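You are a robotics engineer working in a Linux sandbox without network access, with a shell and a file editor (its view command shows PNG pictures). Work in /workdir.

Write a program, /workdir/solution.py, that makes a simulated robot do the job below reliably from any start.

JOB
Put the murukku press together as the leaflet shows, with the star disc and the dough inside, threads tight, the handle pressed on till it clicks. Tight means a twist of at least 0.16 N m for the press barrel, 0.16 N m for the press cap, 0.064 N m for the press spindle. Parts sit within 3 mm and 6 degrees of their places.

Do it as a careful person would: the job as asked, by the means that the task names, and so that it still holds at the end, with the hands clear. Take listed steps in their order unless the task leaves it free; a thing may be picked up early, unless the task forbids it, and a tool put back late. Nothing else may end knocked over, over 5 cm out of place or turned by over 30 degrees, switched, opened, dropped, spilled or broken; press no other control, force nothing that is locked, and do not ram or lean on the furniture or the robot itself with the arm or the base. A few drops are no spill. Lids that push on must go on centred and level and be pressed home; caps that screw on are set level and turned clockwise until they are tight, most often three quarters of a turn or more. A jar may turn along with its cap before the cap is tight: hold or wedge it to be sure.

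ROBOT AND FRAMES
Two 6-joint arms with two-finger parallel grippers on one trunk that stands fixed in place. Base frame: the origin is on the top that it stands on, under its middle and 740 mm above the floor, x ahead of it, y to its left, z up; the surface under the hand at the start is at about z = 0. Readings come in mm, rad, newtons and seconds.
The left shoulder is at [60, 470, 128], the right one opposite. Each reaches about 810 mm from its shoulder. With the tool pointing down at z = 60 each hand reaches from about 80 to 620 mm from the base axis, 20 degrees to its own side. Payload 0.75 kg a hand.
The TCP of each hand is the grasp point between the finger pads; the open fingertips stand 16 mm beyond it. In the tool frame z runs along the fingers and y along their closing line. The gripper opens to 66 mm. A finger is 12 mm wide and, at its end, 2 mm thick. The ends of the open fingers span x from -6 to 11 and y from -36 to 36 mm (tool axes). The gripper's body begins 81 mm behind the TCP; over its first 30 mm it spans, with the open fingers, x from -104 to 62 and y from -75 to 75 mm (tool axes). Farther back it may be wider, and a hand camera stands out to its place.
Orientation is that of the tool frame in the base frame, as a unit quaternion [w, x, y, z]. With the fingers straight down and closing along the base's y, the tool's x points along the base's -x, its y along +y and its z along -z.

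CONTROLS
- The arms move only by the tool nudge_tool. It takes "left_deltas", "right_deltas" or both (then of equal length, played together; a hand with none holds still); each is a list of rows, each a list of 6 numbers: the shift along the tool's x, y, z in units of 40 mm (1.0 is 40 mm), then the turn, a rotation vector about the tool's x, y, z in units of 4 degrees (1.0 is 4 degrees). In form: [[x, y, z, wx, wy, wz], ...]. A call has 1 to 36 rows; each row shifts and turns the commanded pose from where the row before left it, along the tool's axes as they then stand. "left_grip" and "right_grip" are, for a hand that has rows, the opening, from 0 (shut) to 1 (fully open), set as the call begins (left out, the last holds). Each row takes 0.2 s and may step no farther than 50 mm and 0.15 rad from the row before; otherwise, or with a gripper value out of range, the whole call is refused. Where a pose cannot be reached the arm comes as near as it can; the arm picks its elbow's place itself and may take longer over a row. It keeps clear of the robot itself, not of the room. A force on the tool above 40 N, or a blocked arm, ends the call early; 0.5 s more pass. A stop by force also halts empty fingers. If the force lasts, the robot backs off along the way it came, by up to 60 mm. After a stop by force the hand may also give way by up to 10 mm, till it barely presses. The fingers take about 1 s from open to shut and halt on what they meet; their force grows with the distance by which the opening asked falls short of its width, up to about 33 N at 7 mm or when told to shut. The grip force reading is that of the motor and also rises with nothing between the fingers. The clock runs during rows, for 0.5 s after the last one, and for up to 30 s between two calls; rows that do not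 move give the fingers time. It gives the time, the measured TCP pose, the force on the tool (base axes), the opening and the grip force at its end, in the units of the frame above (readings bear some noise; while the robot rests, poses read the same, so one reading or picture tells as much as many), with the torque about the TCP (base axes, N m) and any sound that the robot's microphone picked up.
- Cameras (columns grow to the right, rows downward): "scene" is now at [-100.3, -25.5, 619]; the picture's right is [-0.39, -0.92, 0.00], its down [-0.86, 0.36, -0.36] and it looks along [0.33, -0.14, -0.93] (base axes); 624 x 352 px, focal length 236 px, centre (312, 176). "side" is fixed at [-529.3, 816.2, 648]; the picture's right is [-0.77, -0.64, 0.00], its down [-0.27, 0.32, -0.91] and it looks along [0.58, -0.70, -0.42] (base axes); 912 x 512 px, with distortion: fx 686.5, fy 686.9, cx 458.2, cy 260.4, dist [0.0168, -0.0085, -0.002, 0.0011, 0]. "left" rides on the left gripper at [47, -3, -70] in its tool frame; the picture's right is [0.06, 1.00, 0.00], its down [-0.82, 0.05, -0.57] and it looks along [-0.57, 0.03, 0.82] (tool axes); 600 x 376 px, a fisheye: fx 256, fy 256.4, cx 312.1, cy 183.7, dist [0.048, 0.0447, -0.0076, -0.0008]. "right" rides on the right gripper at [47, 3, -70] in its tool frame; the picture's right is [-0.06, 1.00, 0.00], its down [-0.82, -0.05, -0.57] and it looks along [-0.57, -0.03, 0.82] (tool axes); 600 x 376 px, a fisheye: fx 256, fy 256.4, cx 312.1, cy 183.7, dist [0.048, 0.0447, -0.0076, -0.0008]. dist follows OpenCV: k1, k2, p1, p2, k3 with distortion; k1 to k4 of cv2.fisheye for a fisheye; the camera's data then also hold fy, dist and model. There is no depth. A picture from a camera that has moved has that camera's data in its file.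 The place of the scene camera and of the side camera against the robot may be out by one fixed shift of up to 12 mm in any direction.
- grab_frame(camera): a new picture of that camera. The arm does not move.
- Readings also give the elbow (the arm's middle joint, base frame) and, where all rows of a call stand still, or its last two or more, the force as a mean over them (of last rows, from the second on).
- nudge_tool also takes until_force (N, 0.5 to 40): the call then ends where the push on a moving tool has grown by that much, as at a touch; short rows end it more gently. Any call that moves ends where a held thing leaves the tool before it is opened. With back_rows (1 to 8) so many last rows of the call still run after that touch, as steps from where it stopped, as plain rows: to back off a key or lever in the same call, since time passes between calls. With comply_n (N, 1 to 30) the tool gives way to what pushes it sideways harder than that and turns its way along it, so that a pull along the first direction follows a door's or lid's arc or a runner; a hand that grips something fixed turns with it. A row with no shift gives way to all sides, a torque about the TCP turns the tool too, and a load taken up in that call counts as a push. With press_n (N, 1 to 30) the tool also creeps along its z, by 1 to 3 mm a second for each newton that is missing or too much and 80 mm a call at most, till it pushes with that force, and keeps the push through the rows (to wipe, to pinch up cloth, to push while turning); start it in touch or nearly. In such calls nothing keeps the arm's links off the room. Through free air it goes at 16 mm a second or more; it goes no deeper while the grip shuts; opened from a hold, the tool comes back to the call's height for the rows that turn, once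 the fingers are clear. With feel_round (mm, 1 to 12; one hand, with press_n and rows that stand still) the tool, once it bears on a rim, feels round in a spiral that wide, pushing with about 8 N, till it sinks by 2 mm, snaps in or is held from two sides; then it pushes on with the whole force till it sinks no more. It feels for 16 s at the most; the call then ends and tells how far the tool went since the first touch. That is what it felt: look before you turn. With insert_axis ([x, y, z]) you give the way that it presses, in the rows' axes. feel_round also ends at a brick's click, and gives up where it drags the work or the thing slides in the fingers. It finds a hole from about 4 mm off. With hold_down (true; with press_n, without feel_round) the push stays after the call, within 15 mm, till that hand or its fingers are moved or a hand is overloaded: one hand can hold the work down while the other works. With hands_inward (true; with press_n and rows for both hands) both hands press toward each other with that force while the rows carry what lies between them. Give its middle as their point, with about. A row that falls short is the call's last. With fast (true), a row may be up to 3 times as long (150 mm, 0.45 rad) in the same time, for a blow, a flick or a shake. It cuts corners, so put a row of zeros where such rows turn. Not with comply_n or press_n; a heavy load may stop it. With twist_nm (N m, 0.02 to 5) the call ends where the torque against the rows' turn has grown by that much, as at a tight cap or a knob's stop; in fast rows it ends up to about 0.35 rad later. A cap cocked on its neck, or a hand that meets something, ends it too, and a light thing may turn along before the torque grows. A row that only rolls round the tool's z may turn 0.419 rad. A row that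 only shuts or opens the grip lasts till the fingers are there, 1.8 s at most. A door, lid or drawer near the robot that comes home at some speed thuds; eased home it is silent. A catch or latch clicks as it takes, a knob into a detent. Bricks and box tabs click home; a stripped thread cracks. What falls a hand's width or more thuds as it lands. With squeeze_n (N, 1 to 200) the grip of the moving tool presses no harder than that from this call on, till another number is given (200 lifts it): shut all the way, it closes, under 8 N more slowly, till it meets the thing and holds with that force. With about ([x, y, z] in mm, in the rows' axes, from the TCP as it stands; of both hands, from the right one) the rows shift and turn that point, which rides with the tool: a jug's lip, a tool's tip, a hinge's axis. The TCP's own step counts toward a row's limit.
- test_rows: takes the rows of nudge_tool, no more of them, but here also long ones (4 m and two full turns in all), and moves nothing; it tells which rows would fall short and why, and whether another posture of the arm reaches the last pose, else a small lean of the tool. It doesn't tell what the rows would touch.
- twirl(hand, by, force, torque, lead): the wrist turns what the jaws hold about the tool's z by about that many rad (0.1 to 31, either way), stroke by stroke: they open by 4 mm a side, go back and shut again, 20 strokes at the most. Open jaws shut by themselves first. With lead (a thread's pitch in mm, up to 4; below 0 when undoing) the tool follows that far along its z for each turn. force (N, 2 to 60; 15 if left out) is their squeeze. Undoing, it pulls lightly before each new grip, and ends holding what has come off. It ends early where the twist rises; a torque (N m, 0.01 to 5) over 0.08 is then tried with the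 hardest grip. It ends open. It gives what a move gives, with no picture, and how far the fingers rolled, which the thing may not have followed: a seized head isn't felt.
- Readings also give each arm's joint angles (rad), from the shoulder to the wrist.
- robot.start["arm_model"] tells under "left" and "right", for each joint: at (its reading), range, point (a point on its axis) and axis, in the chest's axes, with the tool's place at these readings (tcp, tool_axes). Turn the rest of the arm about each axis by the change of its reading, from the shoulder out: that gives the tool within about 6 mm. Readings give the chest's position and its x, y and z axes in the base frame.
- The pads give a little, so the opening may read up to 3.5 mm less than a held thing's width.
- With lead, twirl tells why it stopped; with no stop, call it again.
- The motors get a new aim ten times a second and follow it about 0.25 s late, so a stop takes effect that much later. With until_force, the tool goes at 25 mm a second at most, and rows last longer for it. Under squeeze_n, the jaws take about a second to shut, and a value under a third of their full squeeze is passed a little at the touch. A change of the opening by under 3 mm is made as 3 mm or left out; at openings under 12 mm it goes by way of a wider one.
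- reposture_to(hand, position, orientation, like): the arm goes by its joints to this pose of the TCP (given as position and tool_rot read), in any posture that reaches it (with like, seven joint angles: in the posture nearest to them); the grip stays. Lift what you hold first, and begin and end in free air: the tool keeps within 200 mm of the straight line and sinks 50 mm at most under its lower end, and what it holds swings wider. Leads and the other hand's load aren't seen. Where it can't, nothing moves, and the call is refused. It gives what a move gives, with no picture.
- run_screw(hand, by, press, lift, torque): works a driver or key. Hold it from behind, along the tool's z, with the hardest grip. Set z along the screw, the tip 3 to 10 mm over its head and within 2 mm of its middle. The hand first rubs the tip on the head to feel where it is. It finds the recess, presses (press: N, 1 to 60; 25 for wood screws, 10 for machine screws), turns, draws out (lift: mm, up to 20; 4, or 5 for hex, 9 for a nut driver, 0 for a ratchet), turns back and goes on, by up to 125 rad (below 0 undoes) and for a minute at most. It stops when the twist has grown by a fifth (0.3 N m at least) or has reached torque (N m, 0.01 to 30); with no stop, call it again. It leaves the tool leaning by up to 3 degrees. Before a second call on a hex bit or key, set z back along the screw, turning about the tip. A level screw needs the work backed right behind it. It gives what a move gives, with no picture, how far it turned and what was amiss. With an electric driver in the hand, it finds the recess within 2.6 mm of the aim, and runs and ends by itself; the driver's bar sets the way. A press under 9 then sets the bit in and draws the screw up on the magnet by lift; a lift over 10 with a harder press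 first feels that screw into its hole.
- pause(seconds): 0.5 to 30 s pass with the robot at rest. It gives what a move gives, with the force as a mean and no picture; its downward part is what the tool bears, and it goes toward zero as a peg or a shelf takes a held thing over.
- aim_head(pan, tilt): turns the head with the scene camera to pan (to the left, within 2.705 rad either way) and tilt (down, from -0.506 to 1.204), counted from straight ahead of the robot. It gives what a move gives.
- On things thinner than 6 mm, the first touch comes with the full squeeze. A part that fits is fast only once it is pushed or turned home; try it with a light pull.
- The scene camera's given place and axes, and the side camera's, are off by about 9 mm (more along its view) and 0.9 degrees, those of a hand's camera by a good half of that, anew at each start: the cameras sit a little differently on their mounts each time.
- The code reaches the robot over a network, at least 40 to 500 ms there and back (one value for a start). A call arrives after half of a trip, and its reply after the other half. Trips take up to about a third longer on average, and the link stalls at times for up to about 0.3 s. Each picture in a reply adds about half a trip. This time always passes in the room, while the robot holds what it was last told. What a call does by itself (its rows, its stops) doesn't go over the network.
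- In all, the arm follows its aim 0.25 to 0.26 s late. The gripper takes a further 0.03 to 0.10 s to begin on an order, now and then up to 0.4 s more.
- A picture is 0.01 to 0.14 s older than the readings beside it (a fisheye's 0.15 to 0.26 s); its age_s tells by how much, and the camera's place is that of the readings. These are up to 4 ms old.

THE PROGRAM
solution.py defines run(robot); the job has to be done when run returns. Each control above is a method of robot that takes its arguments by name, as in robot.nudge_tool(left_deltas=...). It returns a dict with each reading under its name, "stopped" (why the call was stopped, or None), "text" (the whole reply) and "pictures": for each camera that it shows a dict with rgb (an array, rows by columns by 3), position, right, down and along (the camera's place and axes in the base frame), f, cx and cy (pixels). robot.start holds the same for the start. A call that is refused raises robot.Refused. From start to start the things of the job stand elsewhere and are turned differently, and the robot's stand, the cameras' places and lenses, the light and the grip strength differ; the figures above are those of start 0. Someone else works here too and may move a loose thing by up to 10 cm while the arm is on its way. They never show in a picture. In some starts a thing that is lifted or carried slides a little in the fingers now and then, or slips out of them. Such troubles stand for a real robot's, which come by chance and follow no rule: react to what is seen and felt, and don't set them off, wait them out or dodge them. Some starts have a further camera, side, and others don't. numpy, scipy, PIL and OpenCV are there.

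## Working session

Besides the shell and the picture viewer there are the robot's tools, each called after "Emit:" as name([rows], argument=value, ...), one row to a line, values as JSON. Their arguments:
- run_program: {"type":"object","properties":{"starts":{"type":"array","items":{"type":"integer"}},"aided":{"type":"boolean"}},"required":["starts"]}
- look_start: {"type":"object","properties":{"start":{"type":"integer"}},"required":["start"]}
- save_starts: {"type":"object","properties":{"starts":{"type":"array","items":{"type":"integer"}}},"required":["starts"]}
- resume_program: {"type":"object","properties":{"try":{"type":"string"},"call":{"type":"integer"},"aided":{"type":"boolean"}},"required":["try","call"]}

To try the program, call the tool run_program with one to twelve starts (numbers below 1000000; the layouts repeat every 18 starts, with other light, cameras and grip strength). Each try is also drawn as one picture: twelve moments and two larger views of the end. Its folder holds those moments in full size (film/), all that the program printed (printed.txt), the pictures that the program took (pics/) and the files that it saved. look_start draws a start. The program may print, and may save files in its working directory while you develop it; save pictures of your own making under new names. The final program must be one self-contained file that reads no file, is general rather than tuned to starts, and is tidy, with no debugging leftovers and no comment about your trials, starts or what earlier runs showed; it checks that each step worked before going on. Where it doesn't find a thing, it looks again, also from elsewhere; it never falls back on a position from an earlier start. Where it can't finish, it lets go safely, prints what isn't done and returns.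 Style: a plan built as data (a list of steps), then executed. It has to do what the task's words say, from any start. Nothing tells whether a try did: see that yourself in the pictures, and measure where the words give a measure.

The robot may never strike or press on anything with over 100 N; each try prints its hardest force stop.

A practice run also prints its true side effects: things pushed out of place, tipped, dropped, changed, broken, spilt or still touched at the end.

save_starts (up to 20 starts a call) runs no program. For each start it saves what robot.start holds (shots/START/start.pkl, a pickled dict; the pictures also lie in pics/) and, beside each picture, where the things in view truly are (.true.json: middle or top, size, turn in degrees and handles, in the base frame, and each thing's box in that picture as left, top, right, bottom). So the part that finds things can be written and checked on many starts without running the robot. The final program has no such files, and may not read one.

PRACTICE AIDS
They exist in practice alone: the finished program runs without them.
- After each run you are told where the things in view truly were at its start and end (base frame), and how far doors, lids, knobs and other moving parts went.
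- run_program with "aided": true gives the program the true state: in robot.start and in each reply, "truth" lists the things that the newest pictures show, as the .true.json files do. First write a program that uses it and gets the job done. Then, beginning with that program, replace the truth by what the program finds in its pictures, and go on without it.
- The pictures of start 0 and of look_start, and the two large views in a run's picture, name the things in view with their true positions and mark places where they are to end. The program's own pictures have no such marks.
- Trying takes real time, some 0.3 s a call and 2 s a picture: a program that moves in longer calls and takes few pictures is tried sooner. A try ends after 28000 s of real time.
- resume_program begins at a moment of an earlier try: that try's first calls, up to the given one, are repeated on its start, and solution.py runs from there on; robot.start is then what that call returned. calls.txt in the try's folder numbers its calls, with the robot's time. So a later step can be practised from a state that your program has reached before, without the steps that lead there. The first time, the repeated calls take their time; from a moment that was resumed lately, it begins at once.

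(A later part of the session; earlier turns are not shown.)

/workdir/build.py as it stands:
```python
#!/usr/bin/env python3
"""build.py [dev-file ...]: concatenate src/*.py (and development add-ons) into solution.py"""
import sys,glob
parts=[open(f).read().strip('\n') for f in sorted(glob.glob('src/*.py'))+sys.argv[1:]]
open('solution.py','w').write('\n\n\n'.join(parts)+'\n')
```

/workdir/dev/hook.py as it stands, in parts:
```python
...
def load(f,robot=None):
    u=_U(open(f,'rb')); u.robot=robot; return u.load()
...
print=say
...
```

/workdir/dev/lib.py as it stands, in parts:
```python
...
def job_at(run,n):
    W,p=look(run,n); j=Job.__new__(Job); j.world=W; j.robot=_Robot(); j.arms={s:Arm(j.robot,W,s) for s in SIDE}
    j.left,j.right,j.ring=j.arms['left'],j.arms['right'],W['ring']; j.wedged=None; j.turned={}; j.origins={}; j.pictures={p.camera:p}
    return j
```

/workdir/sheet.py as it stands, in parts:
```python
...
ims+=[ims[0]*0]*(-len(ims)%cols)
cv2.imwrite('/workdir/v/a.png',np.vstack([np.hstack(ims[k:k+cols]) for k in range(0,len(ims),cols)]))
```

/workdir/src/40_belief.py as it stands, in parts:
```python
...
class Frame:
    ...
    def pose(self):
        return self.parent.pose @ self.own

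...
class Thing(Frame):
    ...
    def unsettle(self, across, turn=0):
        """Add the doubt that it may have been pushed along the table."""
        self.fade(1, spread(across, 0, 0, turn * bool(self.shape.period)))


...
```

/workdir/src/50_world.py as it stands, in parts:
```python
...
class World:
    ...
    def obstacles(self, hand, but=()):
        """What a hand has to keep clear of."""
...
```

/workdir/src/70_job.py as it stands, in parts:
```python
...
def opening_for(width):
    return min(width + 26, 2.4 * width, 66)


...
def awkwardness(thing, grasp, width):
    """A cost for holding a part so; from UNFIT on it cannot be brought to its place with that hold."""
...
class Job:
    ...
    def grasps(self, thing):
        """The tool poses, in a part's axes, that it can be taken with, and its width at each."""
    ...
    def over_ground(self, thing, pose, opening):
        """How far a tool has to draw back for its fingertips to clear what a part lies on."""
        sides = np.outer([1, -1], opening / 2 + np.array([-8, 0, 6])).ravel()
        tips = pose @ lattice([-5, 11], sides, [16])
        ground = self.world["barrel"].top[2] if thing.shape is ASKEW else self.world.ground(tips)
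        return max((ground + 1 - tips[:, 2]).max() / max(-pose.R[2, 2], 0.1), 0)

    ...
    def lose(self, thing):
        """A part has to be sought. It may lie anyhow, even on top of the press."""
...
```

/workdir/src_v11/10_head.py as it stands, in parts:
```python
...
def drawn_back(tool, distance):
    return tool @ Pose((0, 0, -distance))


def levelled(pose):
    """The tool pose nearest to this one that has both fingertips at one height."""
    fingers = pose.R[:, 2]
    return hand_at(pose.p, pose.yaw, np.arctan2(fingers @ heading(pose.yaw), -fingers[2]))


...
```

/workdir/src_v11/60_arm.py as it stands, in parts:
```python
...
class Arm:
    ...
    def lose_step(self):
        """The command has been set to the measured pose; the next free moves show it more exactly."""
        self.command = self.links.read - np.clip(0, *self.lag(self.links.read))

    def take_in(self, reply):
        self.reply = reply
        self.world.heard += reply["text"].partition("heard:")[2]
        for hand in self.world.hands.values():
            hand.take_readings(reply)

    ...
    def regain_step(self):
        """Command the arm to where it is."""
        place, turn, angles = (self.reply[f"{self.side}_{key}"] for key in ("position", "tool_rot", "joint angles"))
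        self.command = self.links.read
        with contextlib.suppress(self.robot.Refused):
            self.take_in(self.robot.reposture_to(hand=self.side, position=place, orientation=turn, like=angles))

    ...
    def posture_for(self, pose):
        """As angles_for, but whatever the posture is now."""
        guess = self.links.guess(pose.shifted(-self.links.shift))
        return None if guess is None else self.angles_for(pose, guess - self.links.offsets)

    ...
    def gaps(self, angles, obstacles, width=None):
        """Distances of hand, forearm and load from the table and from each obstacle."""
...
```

Emit:
run_program(starts=[1000,1001,1002,1003,1004,1005])

```text
start 1000: the program ran to its end; ended at 1106 s after 489 calls; force stops 0; side effects: none; picture: runs/070_start1000/film.png
truly, at the start (base frame, mm): press foot ring middle [188.0, 62.0, 12.0], turned -105.0 degrees; star disc middle [29.0, 210.0, 28.0], turned -81.0 degrees; roll of dough middle [323.0, 367.0, 40.0], turned -119.0 degrees; press piston middle [98.0, -90.0, 16.0], turned -120.0 degrees; press barrel middle [209.0, 195.0, 53.0], turned -83.0 degrees; press cap middle [-39.0, -184.0, 13.0], turned -93.0 degrees; press spindle middle [219.0, -72.0, 63.0], turned -102.0 degrees; press handle middle [196.0, -185.0, 28.0], turned -102.0 degrees; steel saucer middle [323.0, 367.0, 6.0], turned -119.0 degrees; fine-hole disc middle [16.0, 292.0, 28.0], turned -81.0 degrees; spindle holder middle [204.0, -146.0, 19.0], turned -102.0 degrees; disc holder middle [29.0, 210.0, 13.0], turned -81.0 degrees; murukku press leaflet middle [414.0, 23.0, 133.0], turned -96.0 degrees
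truly, at the end (base frame, mm): press foot ring middle [128.0, 4.0, 12.0], turned -116.0 degrees; star disc middle [128.0, 3.0, 6.0], turned -63.0 degrees; roll of dough middle [129.0, 4.0, 42.0], turned -178.0 degrees; press piston middle [127.0, 4.0, 93.0], turned -137.0 degrees; press barrel middle [128.0, 4.0, 60.0], turned -103.0 degrees; press cap middle [128.0, 4.0, 115.0], turned 42.0 degrees; press spindle middle [128.0, 4.0, 160.0], turned 75.0 degrees; press handle middle [128.0, 4.0, 214.0], turned 63.0 degrees; fine-hole disc middle [16.0, 292.0, 28.0], turned -81.0 degrees; spindle holder middle [203.0, -148.0, 19.0], turned -101.0 degrees; disc holder middle [29.0, 210.0, 13.0], turned -81.0 degrees; ribbon disc middle [42.0, 128.0, 28.0], turned -81.0 degrees; steel saucer middle [323.0, 367.0, 6.0], turned -119.0 degrees; murukku press leaflet middle [414.0, 23.0, 133.0], turned -96.0 degrees
The press is assembled.

start 1001: the program ran to its end; ended at 1041 s after 466 calls; force stops 0; side effects: none; picture: runs/070_start1001/film.png
truly, at the start (base frame, mm): press foot ring middle [158.0, -60.0, 12.0], turned -87.0 degrees; star disc middle [30.0, 230.0, 28.0], turned -91.0 degrees; roll of dough middle [280.0, 225.0, 40.0], turned -61.0 degrees; press piston middle [16.0, -155.0, 16.0], turned -115.0 degrees; press barrel middle [209.0, 74.0, 53.0], turned -66.0 degrees; press cap middle [-8.0, -297.0, 13.0], turned -78.0 degrees; press spindle middle [206.0, -201.0, 63.0], turned -103.0 degrees; press handle middle [179.0, -313.0, 28.0], turned -103.0 degrees; murukku press leaflet middle [427.0, -145.0, 133.0], turned -87.0 degrees; steel saucer middle [280.0, 225.0, 6.0], turned -61.0 degrees; spindle holder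 middle [189.0, -274.0, 19.0], turned -103.0 degrees; ribbon disc middle [29.0, 147.0, 28.0], turned -91.0 degrees; disc holder middle [30.0, 230.0, 13.0], turned -91.0 degrees; fine-hole disc middle [32.0, 313.0, 28.0], turned -91.0 degrees
truly, at the end (base frame, mm): press foot ring middle [150.0, -31.0, 12.0], turned 77.0 degrees; star disc middle [149.0, -31.0, 6.0], turned -75.0 degrees; roll of dough middle [150.0, -31.0, 42.0], turned -126.0 degrees; press piston middle [149.0, -32.0, 93.0], turned -150.0 degrees; press barrel middle [150.0, -31.0, 60.0], turned -77.0 degrees; press cap middle [150.0, -31.0, 115.0], turned 61.0 degrees; press spindle middle [150.0, -31.0, 160.0], turned 75.0 degrees; press handle middle [150.0, -31.0, 214.0], turned -103.0 degrees; spindle holder middle [186.0, -278.0, 19.0], turned -103.0 degrees; fine-hole disc middle [32.0, 313.0, 28.0], turned -91.0 degrees; disc holder middle [30.0, 230.0, 13.0], turned -91.0 degrees; steel saucer middle [280.0, 225.0, 6.0], turned -61.0 degrees; ribbon disc middle [29.0, 147.0, 28.0], turned -91.0 degrees; murukku press leaflet middle [427.0, -145.0, 133.0], turned -87.0 degrees
The press is assembled.

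start 1002: the program ran to its end; ended at 931 s after 457 calls; force stops 0; side effects: none; picture: runs/070_start1002/film.png
truly, at the start (base frame, mm): press foot ring middle [128.0, -20.0, 12.0], turned -54.0 degrees; star disc middle [7.0, 208.0, 28.0], turned -94.0 degrees; roll of dough middle [167.0, 305.0, 40.0], turned -91.0 degrees; press piston middle [-74.0, -104.0, 16.0], turned -104.0 degrees; press barrel middle [206.0, 176.0, 53.0], turned -78.0 degrees; press cap middle [-3.0, -304.0, 13.0], turned -120.0 degrees; press spindle middle [199.0, -159.0, 63.0], turned -119.0 degrees; press handle middle [143.0, -259.0, 28.0], turned -119.0 degrees; murukku press leaflet middle [416.0, -52.0, 133.0], turned -102.0 degrees; spindle holder middle [162.0, -224.0, 19.0], turned -119.0 degrees; steel saucer middle [167.0, 305.0, 6.0], turned -91.0 degrees; ribbon disc middle [2.0, 125.0, 28.0], turned -94.0 degrees
truly, at the end (base frame, mm): press foot ring middle [116.0, -18.0, 12.0], turned -68.0 degrees; star disc middle [116.0, -18.0, 6.0], turned -61.0 degrees; roll of dough middle [116.0, -18.0, 42.0], turned -148.0 degrees; press piston middle [117.0, -18.0, 93.0], turned 123.0 degrees; press barrel middle [116.0, -18.0, 60.0], turned -103.0 degrees; press cap middle [116.0, -18.0, 115.0], turned -11.0 degrees; press spindle middle [116.0, -18.0, 160.0], turned 44.0 degrees; press handle middle [116.0, -18.0, 214.0], turned -68.0 degrees; steel saucer middle [167.0, 305.0, 6.0], turned -91.0 degrees; spindle holder middle [162.0, -226.0, 19.0], turned -119.0 degrees; fine-hole disc middle [12.0, 291.0, 28.0], turned -94.0 degrees; disc holder middle [7.0, 208.0, 13.0], turned -94.0 degrees; ribbon disc middle [2.0, 125.0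, 28.0], turned -94.0 degrees; murukku press leaflet middle [416.0, -52.0, 133.0], turned -102.0 degrees
The press is assembled.

start 1003: the program ran to its end; ended at 1138 s after 530 calls; force stops 0; side effects: none; picture: runs/070_start1003/film.png
truly, at the start (base frame, mm): press foot ring middle [169.0, 73.0, 12.0], turned -102.0 degrees; star disc middle [-21.0, 226.0, 28.0], turned -84.0 degrees; roll of dough middle [246.0, 301.0, 40.0], turned -103.0 degrees; press piston middle [-24.0, -90.0, 16.0], turned -110.0 degrees; press barrel middle [105.0, 241.0, 53.0], turned -105.0 degrees; press cap middle [-21.0, -201.0, 13.0], turned -77.0 degrees; press spindle middle [189.0, -138.0, 63.0], turned -89.0 degrees; press handle middle [191.0, -253.0, 28.0], turned -89.0 degrees; steel saucer middle [246.0, 301.0, 6.0], turned -103.0 degrees; spindle holder middle [190.0, -213.0, 19.0], turned -89.0 degrees; murukku press leaflet middle [411.0, -70.0, 133.0], turned -100.0 degrees
truly, at the end (base frame, mm): press foot ring middle [148.0, -2.0, 12.0], turned -119.0 degrees; star disc middle [148.0, -2.0, 6.0], turned -77.0 degrees; roll of dough middle [149.0, -1.0, 42.0], turned -136.0 degrees; press piston middle [148.0, -2.0, 93.0], turned 136.0 degrees; press barrel middle [148.0, -2.0, 60.0], turned -111.0 degrees; press cap middle [148.0, -2.0, 115.0], turned 59.0 degrees; press spindle middle [148.0, -2.0, 160.0], turned 73.0 degrees; press handle middle [148.0, -2.0, 214.0], turned 61.0 degrees; steel saucer middle [246.0, 301.0, 6.0], turned -103.0 degrees; spindle holder middle [189.0, -213.0, 19.0], turned -89.0 degrees; fine-hole disc middle [-29.0, 309.0, 28.0], turned -84.0 degrees; disc holder middle [-21.0, 226.0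, 13.0], turned -84.0 degrees; ribbon disc middle [-13.0, 144.0, 28.0], turned -84.0 degrees; murukku press leaflet middle [411.0, -70.0, 133.0], turned -100.0 degrees
set the barrel into the ring: the barrel slipped out of the left hand
The press is assembled.

start 1004: the program ran to its end; ended at 1067 s after 487 calls; force stops 0; side effects: none; picture: runs/070_start1004/film.png
truly, at the start (base frame, mm): press foot ring middle [143.0, 78.0, 12.0], turned -75.0 degrees; star disc middle [29.0, 229.0, 28.0], turned -87.0 degrees; roll of dough middle [230.0, 351.0, 40.0], turned -105.0 degrees; press piston middle [20.0, -100.0, 16.0], turned -65.0 degrees; press barrel middle [222.0, 223.0, 53.0], turned -67.0 degrees; press cap middle [31.0, -232.0, 13.0], turned -127.0 degrees; press spindle middle [145.0, -99.0, 63.0], turned -94.0 degrees; press handle middle [137.0, -214.0, 28.0], turned -94.0 degrees; murukku press leaflet middle [426.0, -80.0, 133.0], turned -107.0 degrees; steel saucer middle [230.0, 351.0, 6.0], turned -105.0 degrees; spindle holder middle [139.0, -174.0, 19.0], turned -94.0 degrees; ribbon disc middle [34.0, 146.0, 28.0], turned -87.0 degrees; fine-hole disc middle [25.0, 312.0, 28.0], turned -87.0 degrees; disc holder middle [29.0, 229.0, 13.0], turned -87.0 degrees
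truly, at the end (base frame, mm): press foot ring middle [117.0, 14.0, 12.0], turned -114.0 degrees; star disc middle [118.0, 15.0, 6.0], turned -83.0 degrees; roll of dough middle [120.0, 12.0, 42.0], turned -161.0 degrees; press piston middle [117.0, 15.0, 93.0], turned -100.0 degrees; press barrel middle [117.0, 14.0, 60.0], turned -125.0 degrees; press cap middle [117.0, 14.0, 115.0], turned -42.0 degrees; press spindle middle [117.0, 14.0, 160.0], turned 52.0 degrees; press handle middle [117.0, 14.0, 214.0], turned 66.0 degrees; fine-hole disc middle [25.0, 312.0, 28.0], turned -87.0 degrees; spindle holder middle [139.0, -175.0, 19.0], turned -94.0 degrees; steel saucer middle [230.0, 351.0, 6.0], turned -105.0 degrees; disc holder middle [29.0, 229.0, 13.0], turned -87.0 degrees; ribbon disc middle [34.0, 146.0, 28.0], turned -87.0 degrees; murukku press leaflet middle [426.0, -80.0, 133.0], turned -107.0 degrees
The press is assembled.

start 1005: the program ran to its end; ended at 1234 s after 588 calls; force stops 0; side effects: none; picture: runs/070_start1005/film.png
truly, at the start (base frame, mm): press foot ring middle [127.0, 33.0, 12.0], turned -99.0 degrees; star disc middle [-8.0, 238.0, 28.0], turned -80.0 degrees; roll of dough middle [225.0, 325.0, 40.0], turned -71.0 degrees; press piston middle [-32.0, -91.0, 16.0], turned -109.0 degrees; press barrel middle [224.0, 168.0, 53.0], turned -78.0 degrees; press cap middle [116.0, -144.0, 13.0], turned -94.0 degrees; press spindle middle [244.0, -10.0, 63.0], turned -83.0 degrees; press handle middle [257.0, -124.0, 28.0], turned -83.0 degrees; steel saucer middle [225.0, 325.0, 6.0], turned -71.0 degrees; murukku press leaflet middle [435.0, 108.0, 133.0], turned -88.0 degrees; fine-hole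 disc middle [-21.0, 320.0, 28.0], turned -80.0 degrees
truly, at the end (base frame, mm): press foot ring middle [108.0, 6.0, 12.0], turned -114.0 degrees; star disc middle [108.0, 5.0, 6.0], turned -95.0 degrees; roll of dough middle [108.0, 5.0, 42.0], turned -134.0 degrees; press piston middle [107.0, 6.0, 93.0], turned -154.0 degrees; press barrel middle [108.0, 6.0, 60.0], turned -119.0 degrees; press cap middle [108.0, 6.0, 115.0], turned 17.0 degrees; press spindle middle [108.0, 6.0, 160.0], turned 87.0 degrees; press handle middle [240.0, -181.0, 21.0], turned -156.0 degrees; steel saucer middle [225.0, 325.0, 6.0], turned -71.0 degrees; fine-hole disc middle [-21.0, 320.0, 28.0], turned -80.0 degrees; spindle holder middle [253.0, -84.0, 19.0], turned -83.0 degrees; disc holder middle [-8.0, 238.0, 13.0], turned -80.0 degrees; ribbon disc middle [6.0, 156.0, 28.0], turned -80.0 degrees; murukku press leaflet middle [435.0, 108.0, 133.0], turned -88.0 degrees
set the handle onto the spindle: the handle did not go in
set the handle onto the spindle: the handle did not go in
set the handle onto the spindle: the handle did not go in
set the handle onto the spindle: the handle did not go in
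set the handle onto the spindle: the handle slipped out of the right hand
set the handle onto the spindle: neither hand can get at the handle
set the handle onto the spindle: neither hand can get at the handle
set the handle onto the spindle: neither hand can get at the handle
set the handle onto the spindle: neither hand can get at the handle
set the handle onto the spindle: neither hand can get at the handle
set the handle onto the spindle: neither hand can get at the handle
set the handle onto the spindle: neither hand can get at the handle
Not done: set the handle onto the spindle; press the handle on till it clicks; take the hands away
```

View /workdir/runs/070_start1005/film.png

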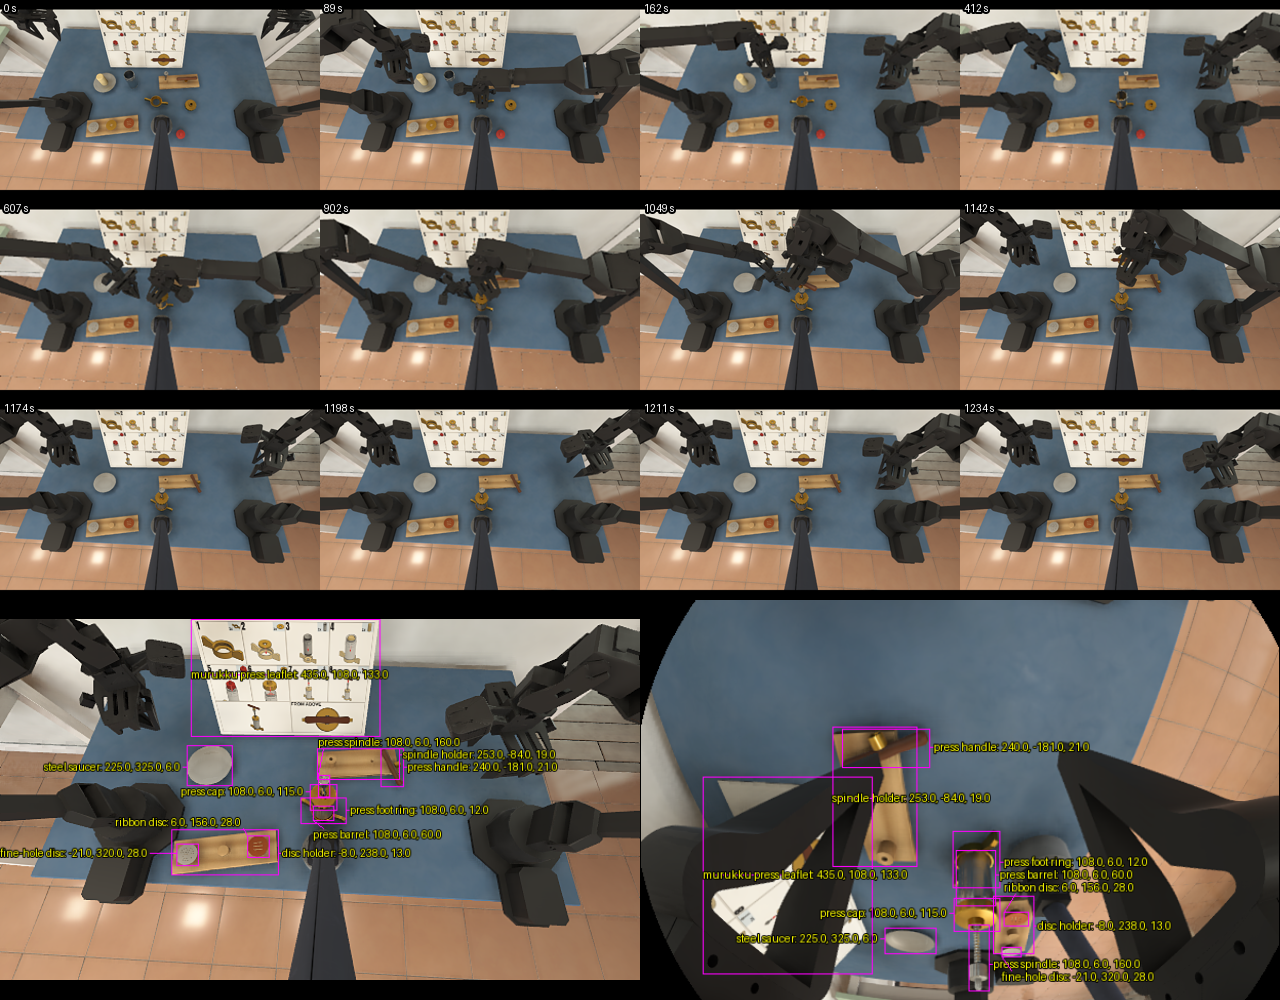

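```bash
cd /workdir && ls runs/070_start1005/pics | grep png | tail -75 | tr '\n' ' ' | sed 's/.png//g'; sed -n '425,440p' runs/070_start1005/calls.txt | cut -c1-200; cat runs/070_start1005/pics/$(ls runs/070_start1005/pics | grep json | tail -1) | head -c 600
```

```text
336_left 346_left 351_right 365_left 369_right 386_scene 390_right 392_right 394_right 401_right 402_scene 405_right 411_right 414_right 418_right 419_left 428_left 432_right 447_left 451_right 465_left 470_right 483_scene 487_right 489_right 491_right 493_right 497_right 498_scene 501_right 508_right 512_right 518_right 521_scene 522_scene 524_right 529_right 533_right 537_right 539_scene 540_scene 542_right 545_right 552_right 556_right 559_scene 560_scene 562_right 565_right 571_right 575_right 577_scene 582_scene 587_scene 588_scene 593_right 595_scene 596_scene 600_right 602_scene 603_scene 607_right 609_scene 610_scene 614_right 616_scene 617_scene 621_right 623_scene 624_scene 628_right 630_scene 631_scene 635_right 637_scene 425 936.9 s nudge_tool
426 938.6 s nudge_tool
427 941.9 s nudge_tool
428 943.5 s nudge_tool
429 952.0 s nudge_tool
430 953.7 s nudge_tool
431 955.2 s nudge_tool
432 956.3 s nudge_tool
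433 959.2 s nudge_tool
434 959.3 s grab_frame
435 961.3 s nudge_tool
436 962.4 s nudge_tool
437 966.5 s nudge_tool
438 966.7 s grab_frame
439 969.4 s nudge_tool
440 969.6 s grab_frame
{"position": [-95.1, 1.5, 619.1], "right": [0.0239, -0.9997, 0.0], "down": [-0.9318, -0.0223, -0.3624], "along": [0.3623, 0.0087, -0.932], "f": 241.3, "cx": 312.0, "cy": 176.0, "age_s": 0.048}
```

```bash
cd /workdir && cat > dev/raw.py <<'EOF'
"""raw.py run cols scale n[@box].. : montage of a try's own pictures"""
import sys,glob,cv2,numpy as np
run,cols,sc,*ns=sys.argv[1:]; cols=int(cols); sc=float(sc); ims=[]; box=None
for n in ns:
    n,_,b=n.partition('@'); box=[int(v) for v in b.split(',')] if b else box
    f=glob.glob(f'/workdir/runs/{run}*/pics/{int(n):03d}_*.png')[0]; im=cv2.imread(f)
    if box: im=im[box[1]:box[3],box[0]:box[2]]
    im=cv2.resize((255*(im/255.)**.8).astype(np.uint8),None,fx=sc,fy=sc,interpolation=cv2.INTER_CUBIC); cv2.putText(im,n,(4,14),0,.5,(0,255,255),1); ims.append(im)
h,w=max(i.shape[0] for i in ims),max(i.shape[1] for i in ims)
ims=[cv2.copyMakeBorder(i,0,h-i.shape[0],0,w-i.shape[1],cv2.BORDER_CONSTANT) for i in ims]; ims+=[ims[0]*0]*(-len(ims)%cols)
cv2.imwrite('/workdir/v/a.png',np.vstack([np.hstack(ims[k:k+cols]) for k in range(0,len(ims),cols)]))
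EOF
python dev/raw.py 070_start1005 4 1.8 493@205,110,425,300 497 501 508 512 518 533 537; ./build.py dev/hook.py
```

```text
(no output)
```

View /workdir/v/a.png

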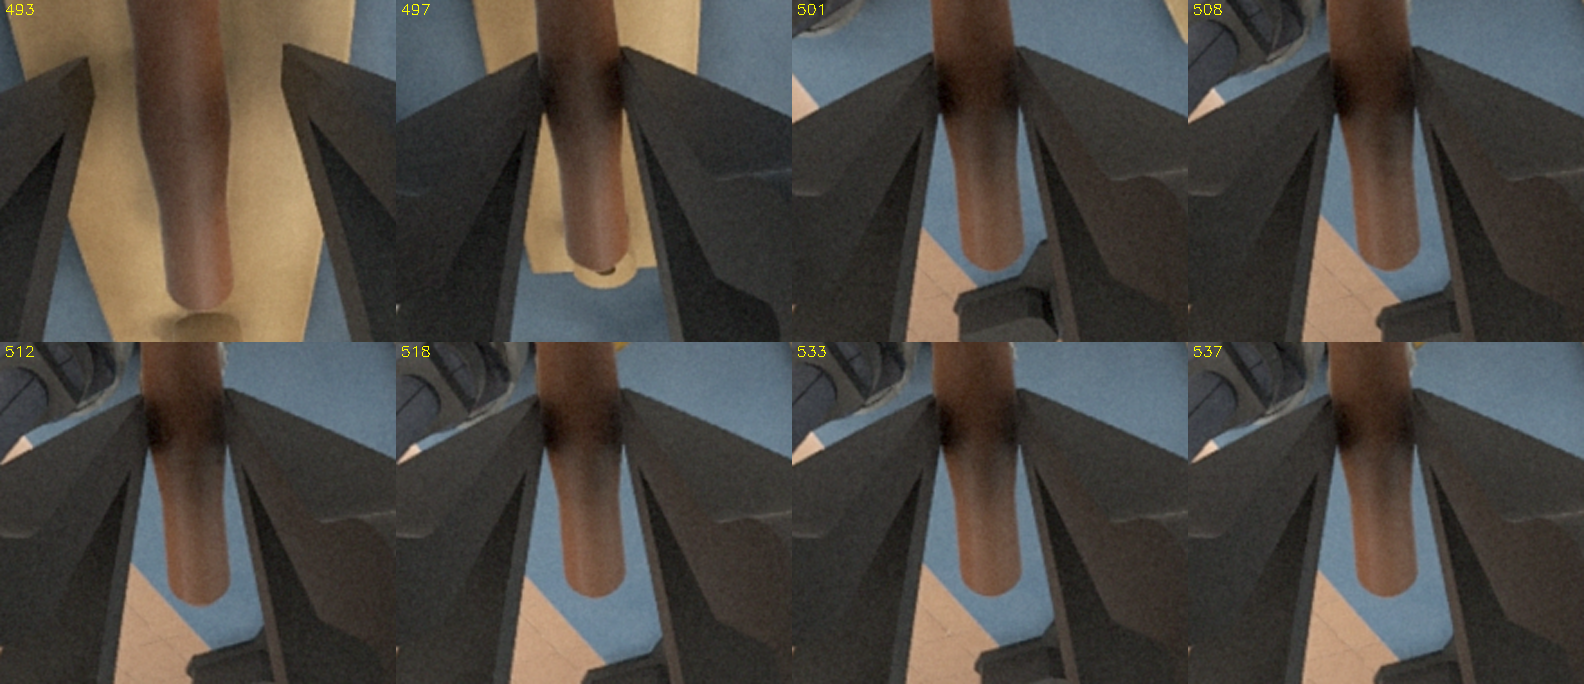

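Emit:
run_program(starts=[1005,1004], aided=true)

```text
start 1005: the program ran to its end; ended at 1061 s after 491 calls; force stops 0; side effects: none; picture: runs/071_start1005/film.png
truly, at the start (base frame, mm): press foot ring middle [127.0, 33.0, 12.0], turned -99.0 degrees; star disc middle [-8.0, 238.0, 28.0], turned -80.0 degrees; roll of dough middle [225.0, 325.0, 40.0], turned -71.0 degrees; press piston middle [-32.0, -91.0, 16.0], turned -109.0 degrees; press barrel middle [224.0, 168.0, 53.0], turned -78.0 degrees; press cap middle [116.0, -144.0, 13.0], turned -94.0 degrees; press spindle middle [244.0, -10.0, 63.0], turned -83.0 degrees; press handle middle [257.0, -124.0, 28.0], turned -83.0 degrees; steel saucer middle [225.0, 325.0, 6.0], turned -71.0 degrees; murukku press leaflet middle [435.0, 108.0, 133.0], turned -88.0 degrees; fine-hole disc middle [-21.0, 320.0, 28.0], turned -80.0 degrees
truly, at the end (base frame, mm): press foot ring middle [107.0, 5.0, 12.0], turned -111.0 degrees; star disc middle [107.0, 5.0, 6.0], turned -98.0 degrees; roll of dough middle [107.0, 4.0, 42.0], turned -126.0 degrees; press piston middle [108.0, 5.0, 93.0], turned -152.0 degrees; press barrel middle [107.0, 5.0, 60.0], turned -113.0 degrees; press cap middle [107.0, 5.0, 115.0], turned 17.0 degrees; press spindle middle [107.0, 5.0, 160.0], turned 85.0 degrees; press handle middle [107.0, 5.0, 214.0], turned 69.0 degrees; steel saucer middle [225.0, 325.0, 6.0], turned -71.0 degrees; fine-hole disc middle [-21.0, 320.0, 28.0], turned -80.0 degrees; ribbon disc middle [6.0, 156.0, 28.0], turned -80.0 degrees; disc holder middle [-8.0, 238.0, 13.0], turned -80.0 degrees; spindle holder middle [252.0, -85.0, 19.0], turned -83.0 degrees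; murukku press leaflet middle [435.0, 108.0, 133.0], turned -88.0 degrees
@491 The press is assembled.

start 1004: the program ran to its end; ended at 1010 s after 467 calls; force stops 0; side effects: none; picture: runs/071_start1004/film.png
truly, at the start (base frame, mm): press foot ring middle [143.0, 78.0, 12.0], turned -75.0 degrees; star disc middle [29.0, 229.0, 28.0], turned -87.0 degrees; roll of dough middle [230.0, 351.0, 40.0], turned -105.0 degrees; press piston middle [20.0, -100.0, 16.0], turned -65.0 degrees; press barrel middle [222.0, 223.0, 53.0], turned -67.0 degrees; press cap middle [31.0, -232.0, 13.0], turned -127.0 degrees; press spindle middle [145.0, -99.0, 63.0], turned -94.0 degrees; press handle middle [137.0, -214.0, 28.0], turned -94.0 degrees; murukku press leaflet middle [426.0, -80.0, 133.0], turned -107.0 degrees; steel saucer middle [230.0, 351.0, 6.0], turned -105.0 degrees; spindle holder middle [139.0, -174.0, 19.0], turned -94.0 degrees; ribbon disc middle [34.0, 146.0, 28.0], turned -87.0 degrees; fine-hole disc middle [25.0, 312.0, 28.0], turned -87.0 degrees; disc holder middle [29.0, 229.0, 13.0], turned -87.0 degrees
truly, at the end (base frame, mm): press foot ring middle [124.0, -5.0, 12.0], turned -84.0 degrees; star disc middle [125.0, -5.0, 6.0], turned -68.0 degrees; roll of dough middle [125.0, -7.0, 42.0], turned -171.0 degrees; press piston middle [123.0, -5.0, 93.0], turned -71.0 degrees; press barrel middle [124.0, -5.0, 60.0], turned -101.0 degrees; press cap middle [124.0, -5.0, 115.0], turned -26.0 degrees; press spindle middle [124.0, -5.0, 160.0], turned 58.0 degrees; press handle middle [124.0, -5.0, 214.0], turned -84.0 degrees; fine-hole disc middle [25.0, 312.0, 28.0], turned -87.0 degrees;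 spindle holder middle [138.0, -179.0, 19.0], turned -94.0 degrees; steel saucer middle [230.0, 351.0, 6.0], turned -105.0 degrees; disc holder middle [29.0, 229.0, 13.0], turned -87.0 degrees; ribbon disc middle [34.0, 146.0, 28.0], turned -87.0 degrees; murukku press leaflet middle [426.0, -80.0, 133.0], turned -107.0 degrees
@467 The press is assembled.
```

```bash
cd /workdir && n=$(grep -n "STEP set the handle" runs/071_start1005/calls.log | cut -d: -f1); tail -n +$n runs/071_start1005/calls.log | grep -E "LOOK|>>>" | cut -c1-190 | sed -n 5,16p; ls runs/071_start1005/pics | grep png | tail -26 | tr '\n' ' ' | sed 's/.png//g'; python - <<'EOF'
import json,glob,numpy as np
for n in (487,489,491,493,497,501,508,512,518,524,529,533,537,545,552,556,565,571,575):
    j=json.load(open(f'runs/070_start1005/pics/{n}_right.json')); print(n,j['position'],j['along'],j['age_s'])
EOF
```

```text
   LOOK 436_right d=0.2/0.1 hand:0.88[4.0,1.5,-0.5] spinH:0.98 sauc:1.00
   LOOK 439_right d=0.3/0.1 hand:0.85[3.8,1.6,-0.5] spinH:1.00
   LOOK 443_right d=0.1/0.0 hand:0.98[3.6,0.9,0.1] spinH:1.00 sauc:1.00
>>> @443 pick_up handle est[ -68.6 -186.5   68.5] t0.6 y-152 turned=0.00 | hand@443 [257, -125] yaw-83 z68 t1 ring@443 [107, 5] yaw-111 z0 t0
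>>> @443 fetch handle est[ -68.6 -186.5   68.5] t0.6 y-152 turned=0.00 | hand@443 [257, -125] yaw-83 z68 t1 ring@443 [107, 5] yaw-111 z0 t0
   LOOK 444_scene d=0.4/0.0 discH:1.00 cap:0.71[3.4,0.6,0.8] spinH:0.98 spin:0.88[3.1,0.7,0.1] ring:1.00[3.2,0.7,0.6] sauc:1.00 hand:0.89[3.5,0.7,-0.1]
   LOOK 447_right d=0.3/0.1 hand:0.99[3.7,1.1,0.1] spin:0.82[3.6,1.4,0.1] spinH:1.00
   LOOK 452_right d=0.3/0.1 hand:0.98[2.9,1.5,-0.2] spinH:1.00
   LOOK 456_right d=0.1/0.0 hand:0.97[2.9,1.1,0.1] spinH:1.00
>>> @456 bring handle est[ -0.1   1.1 212.5] t0.3 y0 turned=0.00 | hand@456 [107, 6] yaw70 z212 t1 ring@456 [107, 5] yaw-111 z0 t0
   LOOK 460_right d=0.2/0.1 hand:0.91[3.3,1.8,-0.2] spinH:0.98 cap:0.83[3.7,2.3,0.8]
>>> @460 STEP press the handle on till it clicks t=992.2 cpu=45
393_scene 396_right 401_right 404_right 410_right 411_left 420_left 424_right 438_left 442_right 458_left 462_right 476_scene 480_right 482_right 484_right 487_right 491_right 492_scene 495_right 500_right 504_right 508_right 509_left 519_right 536_right 487 [268.1, -168.0, 221.7] [-0.0689, 0.5527, -0.8306] 0.165
489 [265.8, -171.9, 154.2] [-0.0712, 0.5555, -0.8285] 0.185
491 [266.5, -172.0, 129.8] [-0.0657, 0.5555, -0.8289] 0.161
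493 [265.5, -173.0, 108.9] [-0.0673, 0.5546, -0.8295] 0.178
497 [266.4, -170.9, 164.7] [-0.0641, 0.5539, -0.8301] 0.183
501 [145.6, 13.9, 339.8] [-0.2311, -0.5485, -0.8035] 0.186
508 [132.2, 50.5, 327.5] [-0.2449, -0.5518, -0.7971] 0.188
512 [131.4, 51.4, 321.0] [-0.2403, -0.5492, -0.8003] 0.192
518 [130.0, 46.3, 316.2] [-0.2301, -0.5291, -0.8168] 0.171
524 [145.0, 17.4, 337.7] [-0.239, -0.555, -0.7967] 0.185
529 [131.3, 50.5, 329.3] [-0.246, -0.553, -0.796] 0.181
533 [131.2, 51.2, 320.3] [-0.2368, -0.5584, -0.795] 0.188
537 [130.7, 48.1, 320.1] [-0.2363, -0.5301, -0.8144] 0.186
545 [131.9, 50.4, 329.9] [-0.2427, -0.5504, -0.7989] 0.192
552 [132.0, 52.1, 318.3] [-0.2405, -0.5626, -0.7909] 0.168
556 [133.2, 46.9, 311.8] [-0.2423, -0.559, -0.7929] 0.188
565 [132.0, 52.0, 327.9] [-0.2443, -0.558, -0.7931] 0.177
571 [132.2, 53.0, 318.1] [-0.2412, -0.5659, -0.7884] 0.193
575 [131.6, 48.9, 319.5] [-0.239, -0.5385, -0.808] 0.18
```

```bash
cd /workdir && python dev/raw.py 070_start1005 5 1.9 501@210,0,380,200 508 512 518 556 && cp v/a.png v/b.png && python dev/raw.py 071_start1005 5 1.9 495@210,0,380,200 500 504 508 491 && python -c "
import cv2,numpy as np,json
cv2.imwrite('v/a.png',np.vstack([cv2.imread('v/b.png'),cv2.imread('v/a.png')]))
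for n in (487,491,495,500,504,508):
    j=json.load(open(f'runs/071_start1005/pics/{n}_right.json')); print(n,j['position'],j['along'])"
```

```text
487 [265.5, -172.9, 108.4] [-0.0722, 0.5498, -0.8322]
491 [266.3, -172.7, 165.6] [-0.0744, 0.5413, -0.8375]
495 [145.0, 16.3, 328.6] [-0.1953, -0.549, -0.8128]
500 [125.7, 51.4, 319.3] [-0.1742, -0.5503, -0.8167]
504 [124.3, 51.8, 308.2] [-0.1716, -0.5601, -0.8104]
508 [124.8, 51.4, 293.6] [-0.1698, -0.5693, -0.8043]
```

View /workdir/v/a.png

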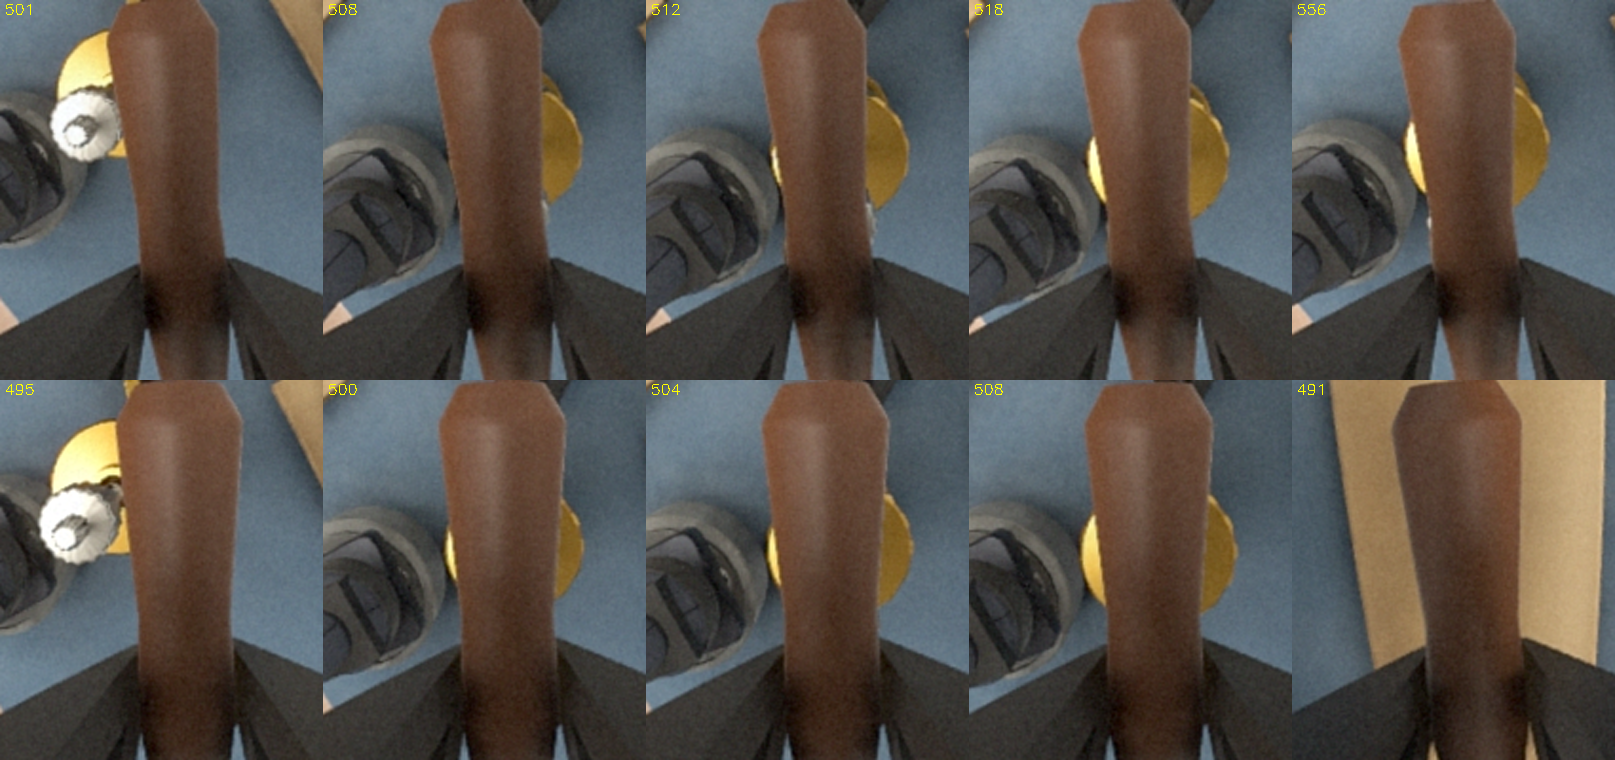

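```bash
cd /workdir && cat dev/res.sh; ls runs/071_start1005/state*; awk '$2>1150 && $2<1185' runs/070_start1005/calls.txt | tr '\n' ';' | sed 's/ s nudge_tool//g; s/ s grab_frame/G/g'; python dev/raw.py 070_start1005 2 1.3 582 593
```

```text
#!/bin/bash
# res.sh run call [dev files]
r=$1; n=$2; shift; shift
cd /workdir && ./build.py dev/hook.py "$@" && sed -i "s#^RESUME=None#RESUME='/workdir/runs/$r/state_$n.pkl'#" solution.py && python3 -c "import solution"
runs/071_start1005/state_0.pkl
runs/071_start1005/state_110.pkl
runs/071_start1005/state_12.pkl
runs/071_start1005/state_168.pkl
runs/071_start1005/state_207.pkl
runs/071_start1005/state_211.pkl
runs/071_start1005/state_246.pkl
runs/071_start1005/state_275.pkl
runs/071_start1005/state_334.pkl
runs/071_start1005/state_366.pkl
runs/071_start1005/state_41.pkl
runs/071_start1005/state_427.pkl
runs/071_start1005/state_460.pkl
runs/071_start1005/state_487.pkl
runs/071_start1005/state_79.pkl
542 1154.8;543 1157.2;544 1157.4G;545 1162.0;546 1162.2G;547 1162.9G;548 1164.3;549 1165.4;550 1168.9;551 1169.1G;552 1174.0;553 1174.2G;554 1174.8G;555 1176.2;556 1177.3;557 1181.0;558 1181.2G;
```

View /workdir/v/a.png

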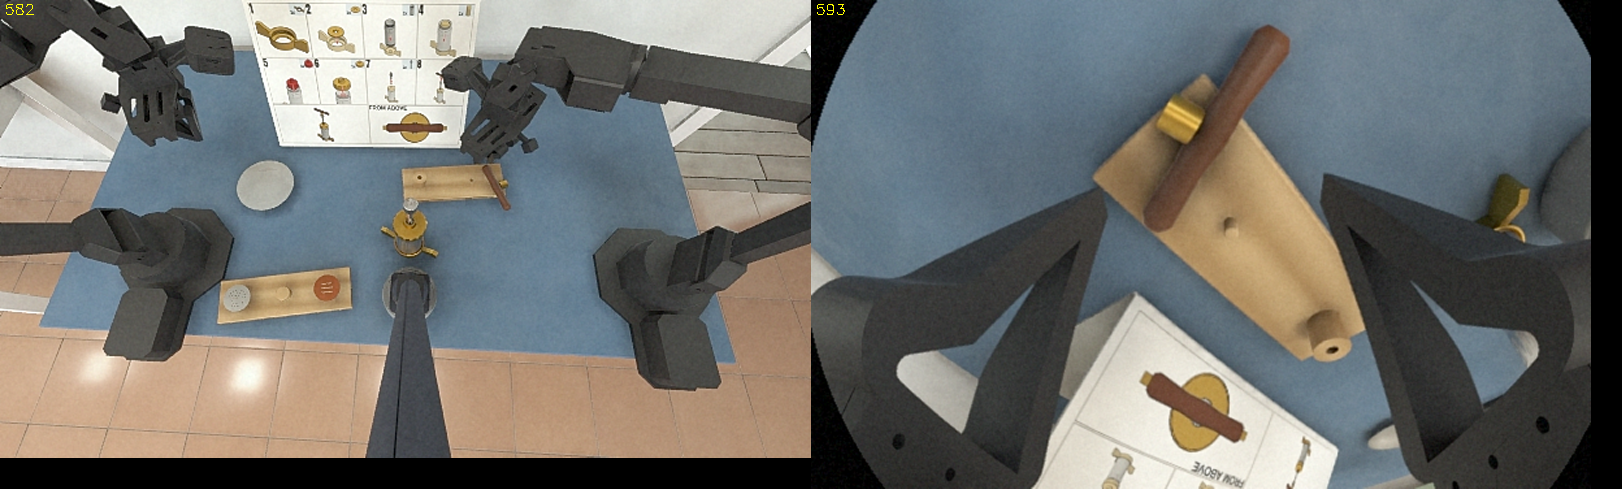

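```bash
cd /workdir && awk '$2>1100 && $2<1156' runs/070_start1005/calls.txt | tr '\n' ';' | sed 's/ s nudge_tool//g; s/ s grab_frame/G/g'; cat > dev/r1.py <<'EOF'
_load=load
def load(f,robot=None):
    job,first=_load(f,robot)
    for arm in job.arms.values(): arm.take_in(robot.start); arm.lose_step()
    job.wedged=None; job.lose(job.world['handle']); job.ring.unsettle(3,4)
    for arm in job.arms.values(): arm.regain_step()
    return job,first
ATTEMPTS=3
EOF
dev/res.sh 071_start1005 427 dev/r1.py
```

```text
525 1100.8;526 1101.0G;527 1102.8;528 1102.9G;529 1111.3;530 1116.4;531 1124.5;532 1127.6;533 1127.8G;534 1136.3;535 1139.3;536 1141.0;537 1142.1;538 1142.3G;539 1144.1G;540 1145.7;541 1146.8;542 1154.8;
```

Emit:
resume_program(try="070_start1005", call=547, aided=true)

```text
start 1005: the program ran to its end; ended at 1200 s after 23 calls; force stops 0; side effects: none; picture: runs/072_start1005/film.png
truly, at the start (base frame, mm): press foot ring middle [127.0, 33.0, 12.0], turned -99.0 degrees; star disc middle [-8.0, 238.0, 28.0], turned -80.0 degrees; roll of dough middle [225.0, 325.0, 40.0], turned -71.0 degrees; press piston middle [-32.0, -91.0, 16.0], turned -109.0 degrees; press barrel middle [224.0, 168.0, 53.0], turned -78.0 degrees; press cap middle [116.0, -144.0, 13.0], turned -94.0 degrees; press spindle middle [244.0, -10.0, 63.0], turned -83.0 degrees; press handle middle [257.0, -124.0, 28.0], turned -83.0 degrees; steel saucer middle [225.0, 325.0, 6.0], turned -71.0 degrees; murukku press leaflet middle [435.0, 108.0, 133.0], turned -88.0 degrees; fine-hole disc middle [-21.0, 320.0, 28.0], turned -80.0 degrees
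truly, at the end (base frame, mm): press foot ring middle [108.0, 6.0, 12.0], turned -114.0 degrees; star disc middle [108.0, 5.0, 6.0], turned -95.0 degrees; roll of dough middle [108.0, 5.0, 42.0], turned -134.0 degrees; press piston middle [107.0, 6.0, 93.0], turned -154.0 degrees; press barrel middle [108.0, 6.0, 60.0], turned -119.0 degrees; press cap middle [108.0, 6.0, 115.0], turned 17.0 degrees; press spindle middle [108.0, 6.0, 160.0], turned 87.0 degrees; press handle middle [240.0, -181.0, 21.0], turned -156.0 degrees; steel saucer middle [225.0, 325.0, 6.0], turned -71.0 degrees; fine-hole disc middle [-21.0, 320.0, 28.0], turned -80.0 degrees; spindle holder middle [253.0, -84.0, 19.0], turned -83.0 degrees; disc holder middle [-8.0, 238.0, 13.0], turned -80.0 degrees; ribbon disc middle [6.0, 156.0, 28.0], turned -80.0 degrees; murukku press leaflet middle [435.0, 108.0, 133.0], turned -88.0 degrees
@433 set the handle onto the spindle: neither hand can get at the handle
@440 set the handle onto the spindle: neither hand can get at the handle
@447 set the handle onto the spindle: neither hand can get at the handle
@448 GAVE UP
```

```bash
cd /workdir && grep -E "LOOK|>>>" runs/072_start1005/calls.log | cut -c1-220 | head -7; cat > /tmp/t.py <<'EOF'
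exec(open('/workdir/dev/lib.py').read())
j=job_at('072_start1005',434); t=j.world['handle']; print(t.pose.p,t.pose.R,t.middle,type(t.shape))
for g,w in j.grasps(t).items():
    P=levelled(t.pose@g); s=j.over_ground(t,P,opening_for(w)); P=drawn_back(P,s); a=j.right.posture_for(P)
    print(P.p,P.R[:,2],round(s,1),round(awkwardness(t,g,w)),None if a is None else j.right.gaps(a,j.world.obstacles(j.right.hand,[t]),opening_for(w)).round(1))
EOF
python /tmp/t.py; sed -n '/^def levelled/,/^$/p' src/10_head.py
```

```text
>>> @427 STEP set the handle onto the spindle t=1164.8 cpu=1
   LOOK 428_scene d=0.3/0.0 discH:1.00 spinH:0.86 hand:0.89[-6.4,11.6,5.6]MOVED[-27,-46,1][0,0,-74] sauc:1.00 cap:0.69[3.3,0.1,0.8] spin:0.83[3.2,0.3,0.1] ring:0.97[3.2,0.3,0.6]MOVED[-1,1,0][0,0,-5]
   LOOK 432_right d=0.9/0.3 hand:0.58[0.8,7.5,-4.6]MOVED[7,-4,-10][0,0,2] spinH:0.90 sauc:1.00
>>> @432 examine handle est[-130.1 -206.7   18.8] t89.3 y55 turned=0.00 | hand@432 [240, -181] yaw-156 z8 t90 ring@432 [108, 6] yaw-114 z0 t0
>>> @433 set the handle onto the spindle: neither hand can get at the handle
   LOOK 434_scene d=0.2/0.0 discH:1.00 hand:0.93[4.2,0.7,-1.0] spinH:0.88 cap:0.73[3.4,0.1,0.8] sauc:1.00 spin:0.76[3.2,0.2,0.1] ring:0.97[3.2,0.3,0.6]
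   LOOK 435_scene d=0.1/0.0 discH:1.00 hand:0.98[4.2,0.6,-1.0] spinH:0.92 sauc:1.00 cap:0.71[3.4,0.1,0.8] spin:0.87[3.1,0.2,0.1] ring:0.97[3.2,0.3,0.6]
[ 250.  -194.7   19.5] [[-0.9 -0.1 -0.4]
 [-0.4 -0.   0.9]
 [-0.1  1.   0. ]] [ 243.4 -180.1   19.7] <class '__main__.Toppled'>
[ 249.1 -192.8   27.1] [-0.  0. -1.] 7.6 11 [11.  40.  40.  40.  40.  40.  40.  40.  40.  40.  40.   0.1 40.  40.  40.  40. ]
[ 248.  -190.6   29.2] [ 0.1 -0.2 -1. ] 9.0 19 [11.  40.  40.  40.  40.  40.  40.  40.  40.  40.  40.   0.2 40.  40.  40.  40. ]
[ 250.1 -194.9   27.8] [-0.1  0.2 -1. ] 9.6 119 [11.  40.  40.  40.  40.  40.  40.  40.  40.  40.  40.   0.1 40.  40.  40.  40. ]
[ 246.6 -187.8   30.3] [ 0.2 -0.4 -0.9] 10.3 26 [11.  40.  40.  40.  40.  40.  40.  40.  40.  40.  40.   0.1 40.  40.  40.  40. ]
[ 251.4 -197.4   27.3] [-0.2  0.5 -0.9] 11.3 126 [11.  40.  40.  40.  40.  40.  40.  40.  40.  40.  40.   0.1 40.  40.  40.  40. ]
[ 246.  -185.9   27.1] [-0.  0. -1.] 7.5 107 [11.  40.  40.  40.  40.  40.  40.  40.  40.  40.  40.   0.1 40.  40.  40.  40. ]
[ 246.9 -188.2   29.4] [-0.1  0.2 -1. ] 9.2 115 [11.  40.  40.  40.  40.  40.  40.  40.  40.  40.  40.   0.1 40.  40.  40.  40. ]
[ 245.1 -183.7   27.7] [ 0.1 -0.2 -1. ] 9.4 115 [11.  40.  40.  40.  40.  40.  40.  40.  40.  40.  40.   0.2 40.  40.  40.  40. ]
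[ 248.2 -191.2   30.4] [-0.2  0.5 -0.9] 10.4 122 [11.  40.  40.  40.  40.  40.  40.  40.  40.  40.  40.   0.1 40.  40.  40.  40. ]
[ 244.  -181.2   27.4] [ 0.2 -0.4 -0.9] 11.1 122 [11.  40.  40.  40.  37.3 40.  40.  33.8 40.  40.  40.   0.2 40.  40.  40.  40. ]
def levelled(pose):
    """The tool pose nearest to this one that has both fingertips at one height."""
    fingers = pose.R[:, 2]
    return hand_at(pose.p, pose.yaw, np.arctan2(fingers @ heading(pose.yaw), -fingers[2]))
```

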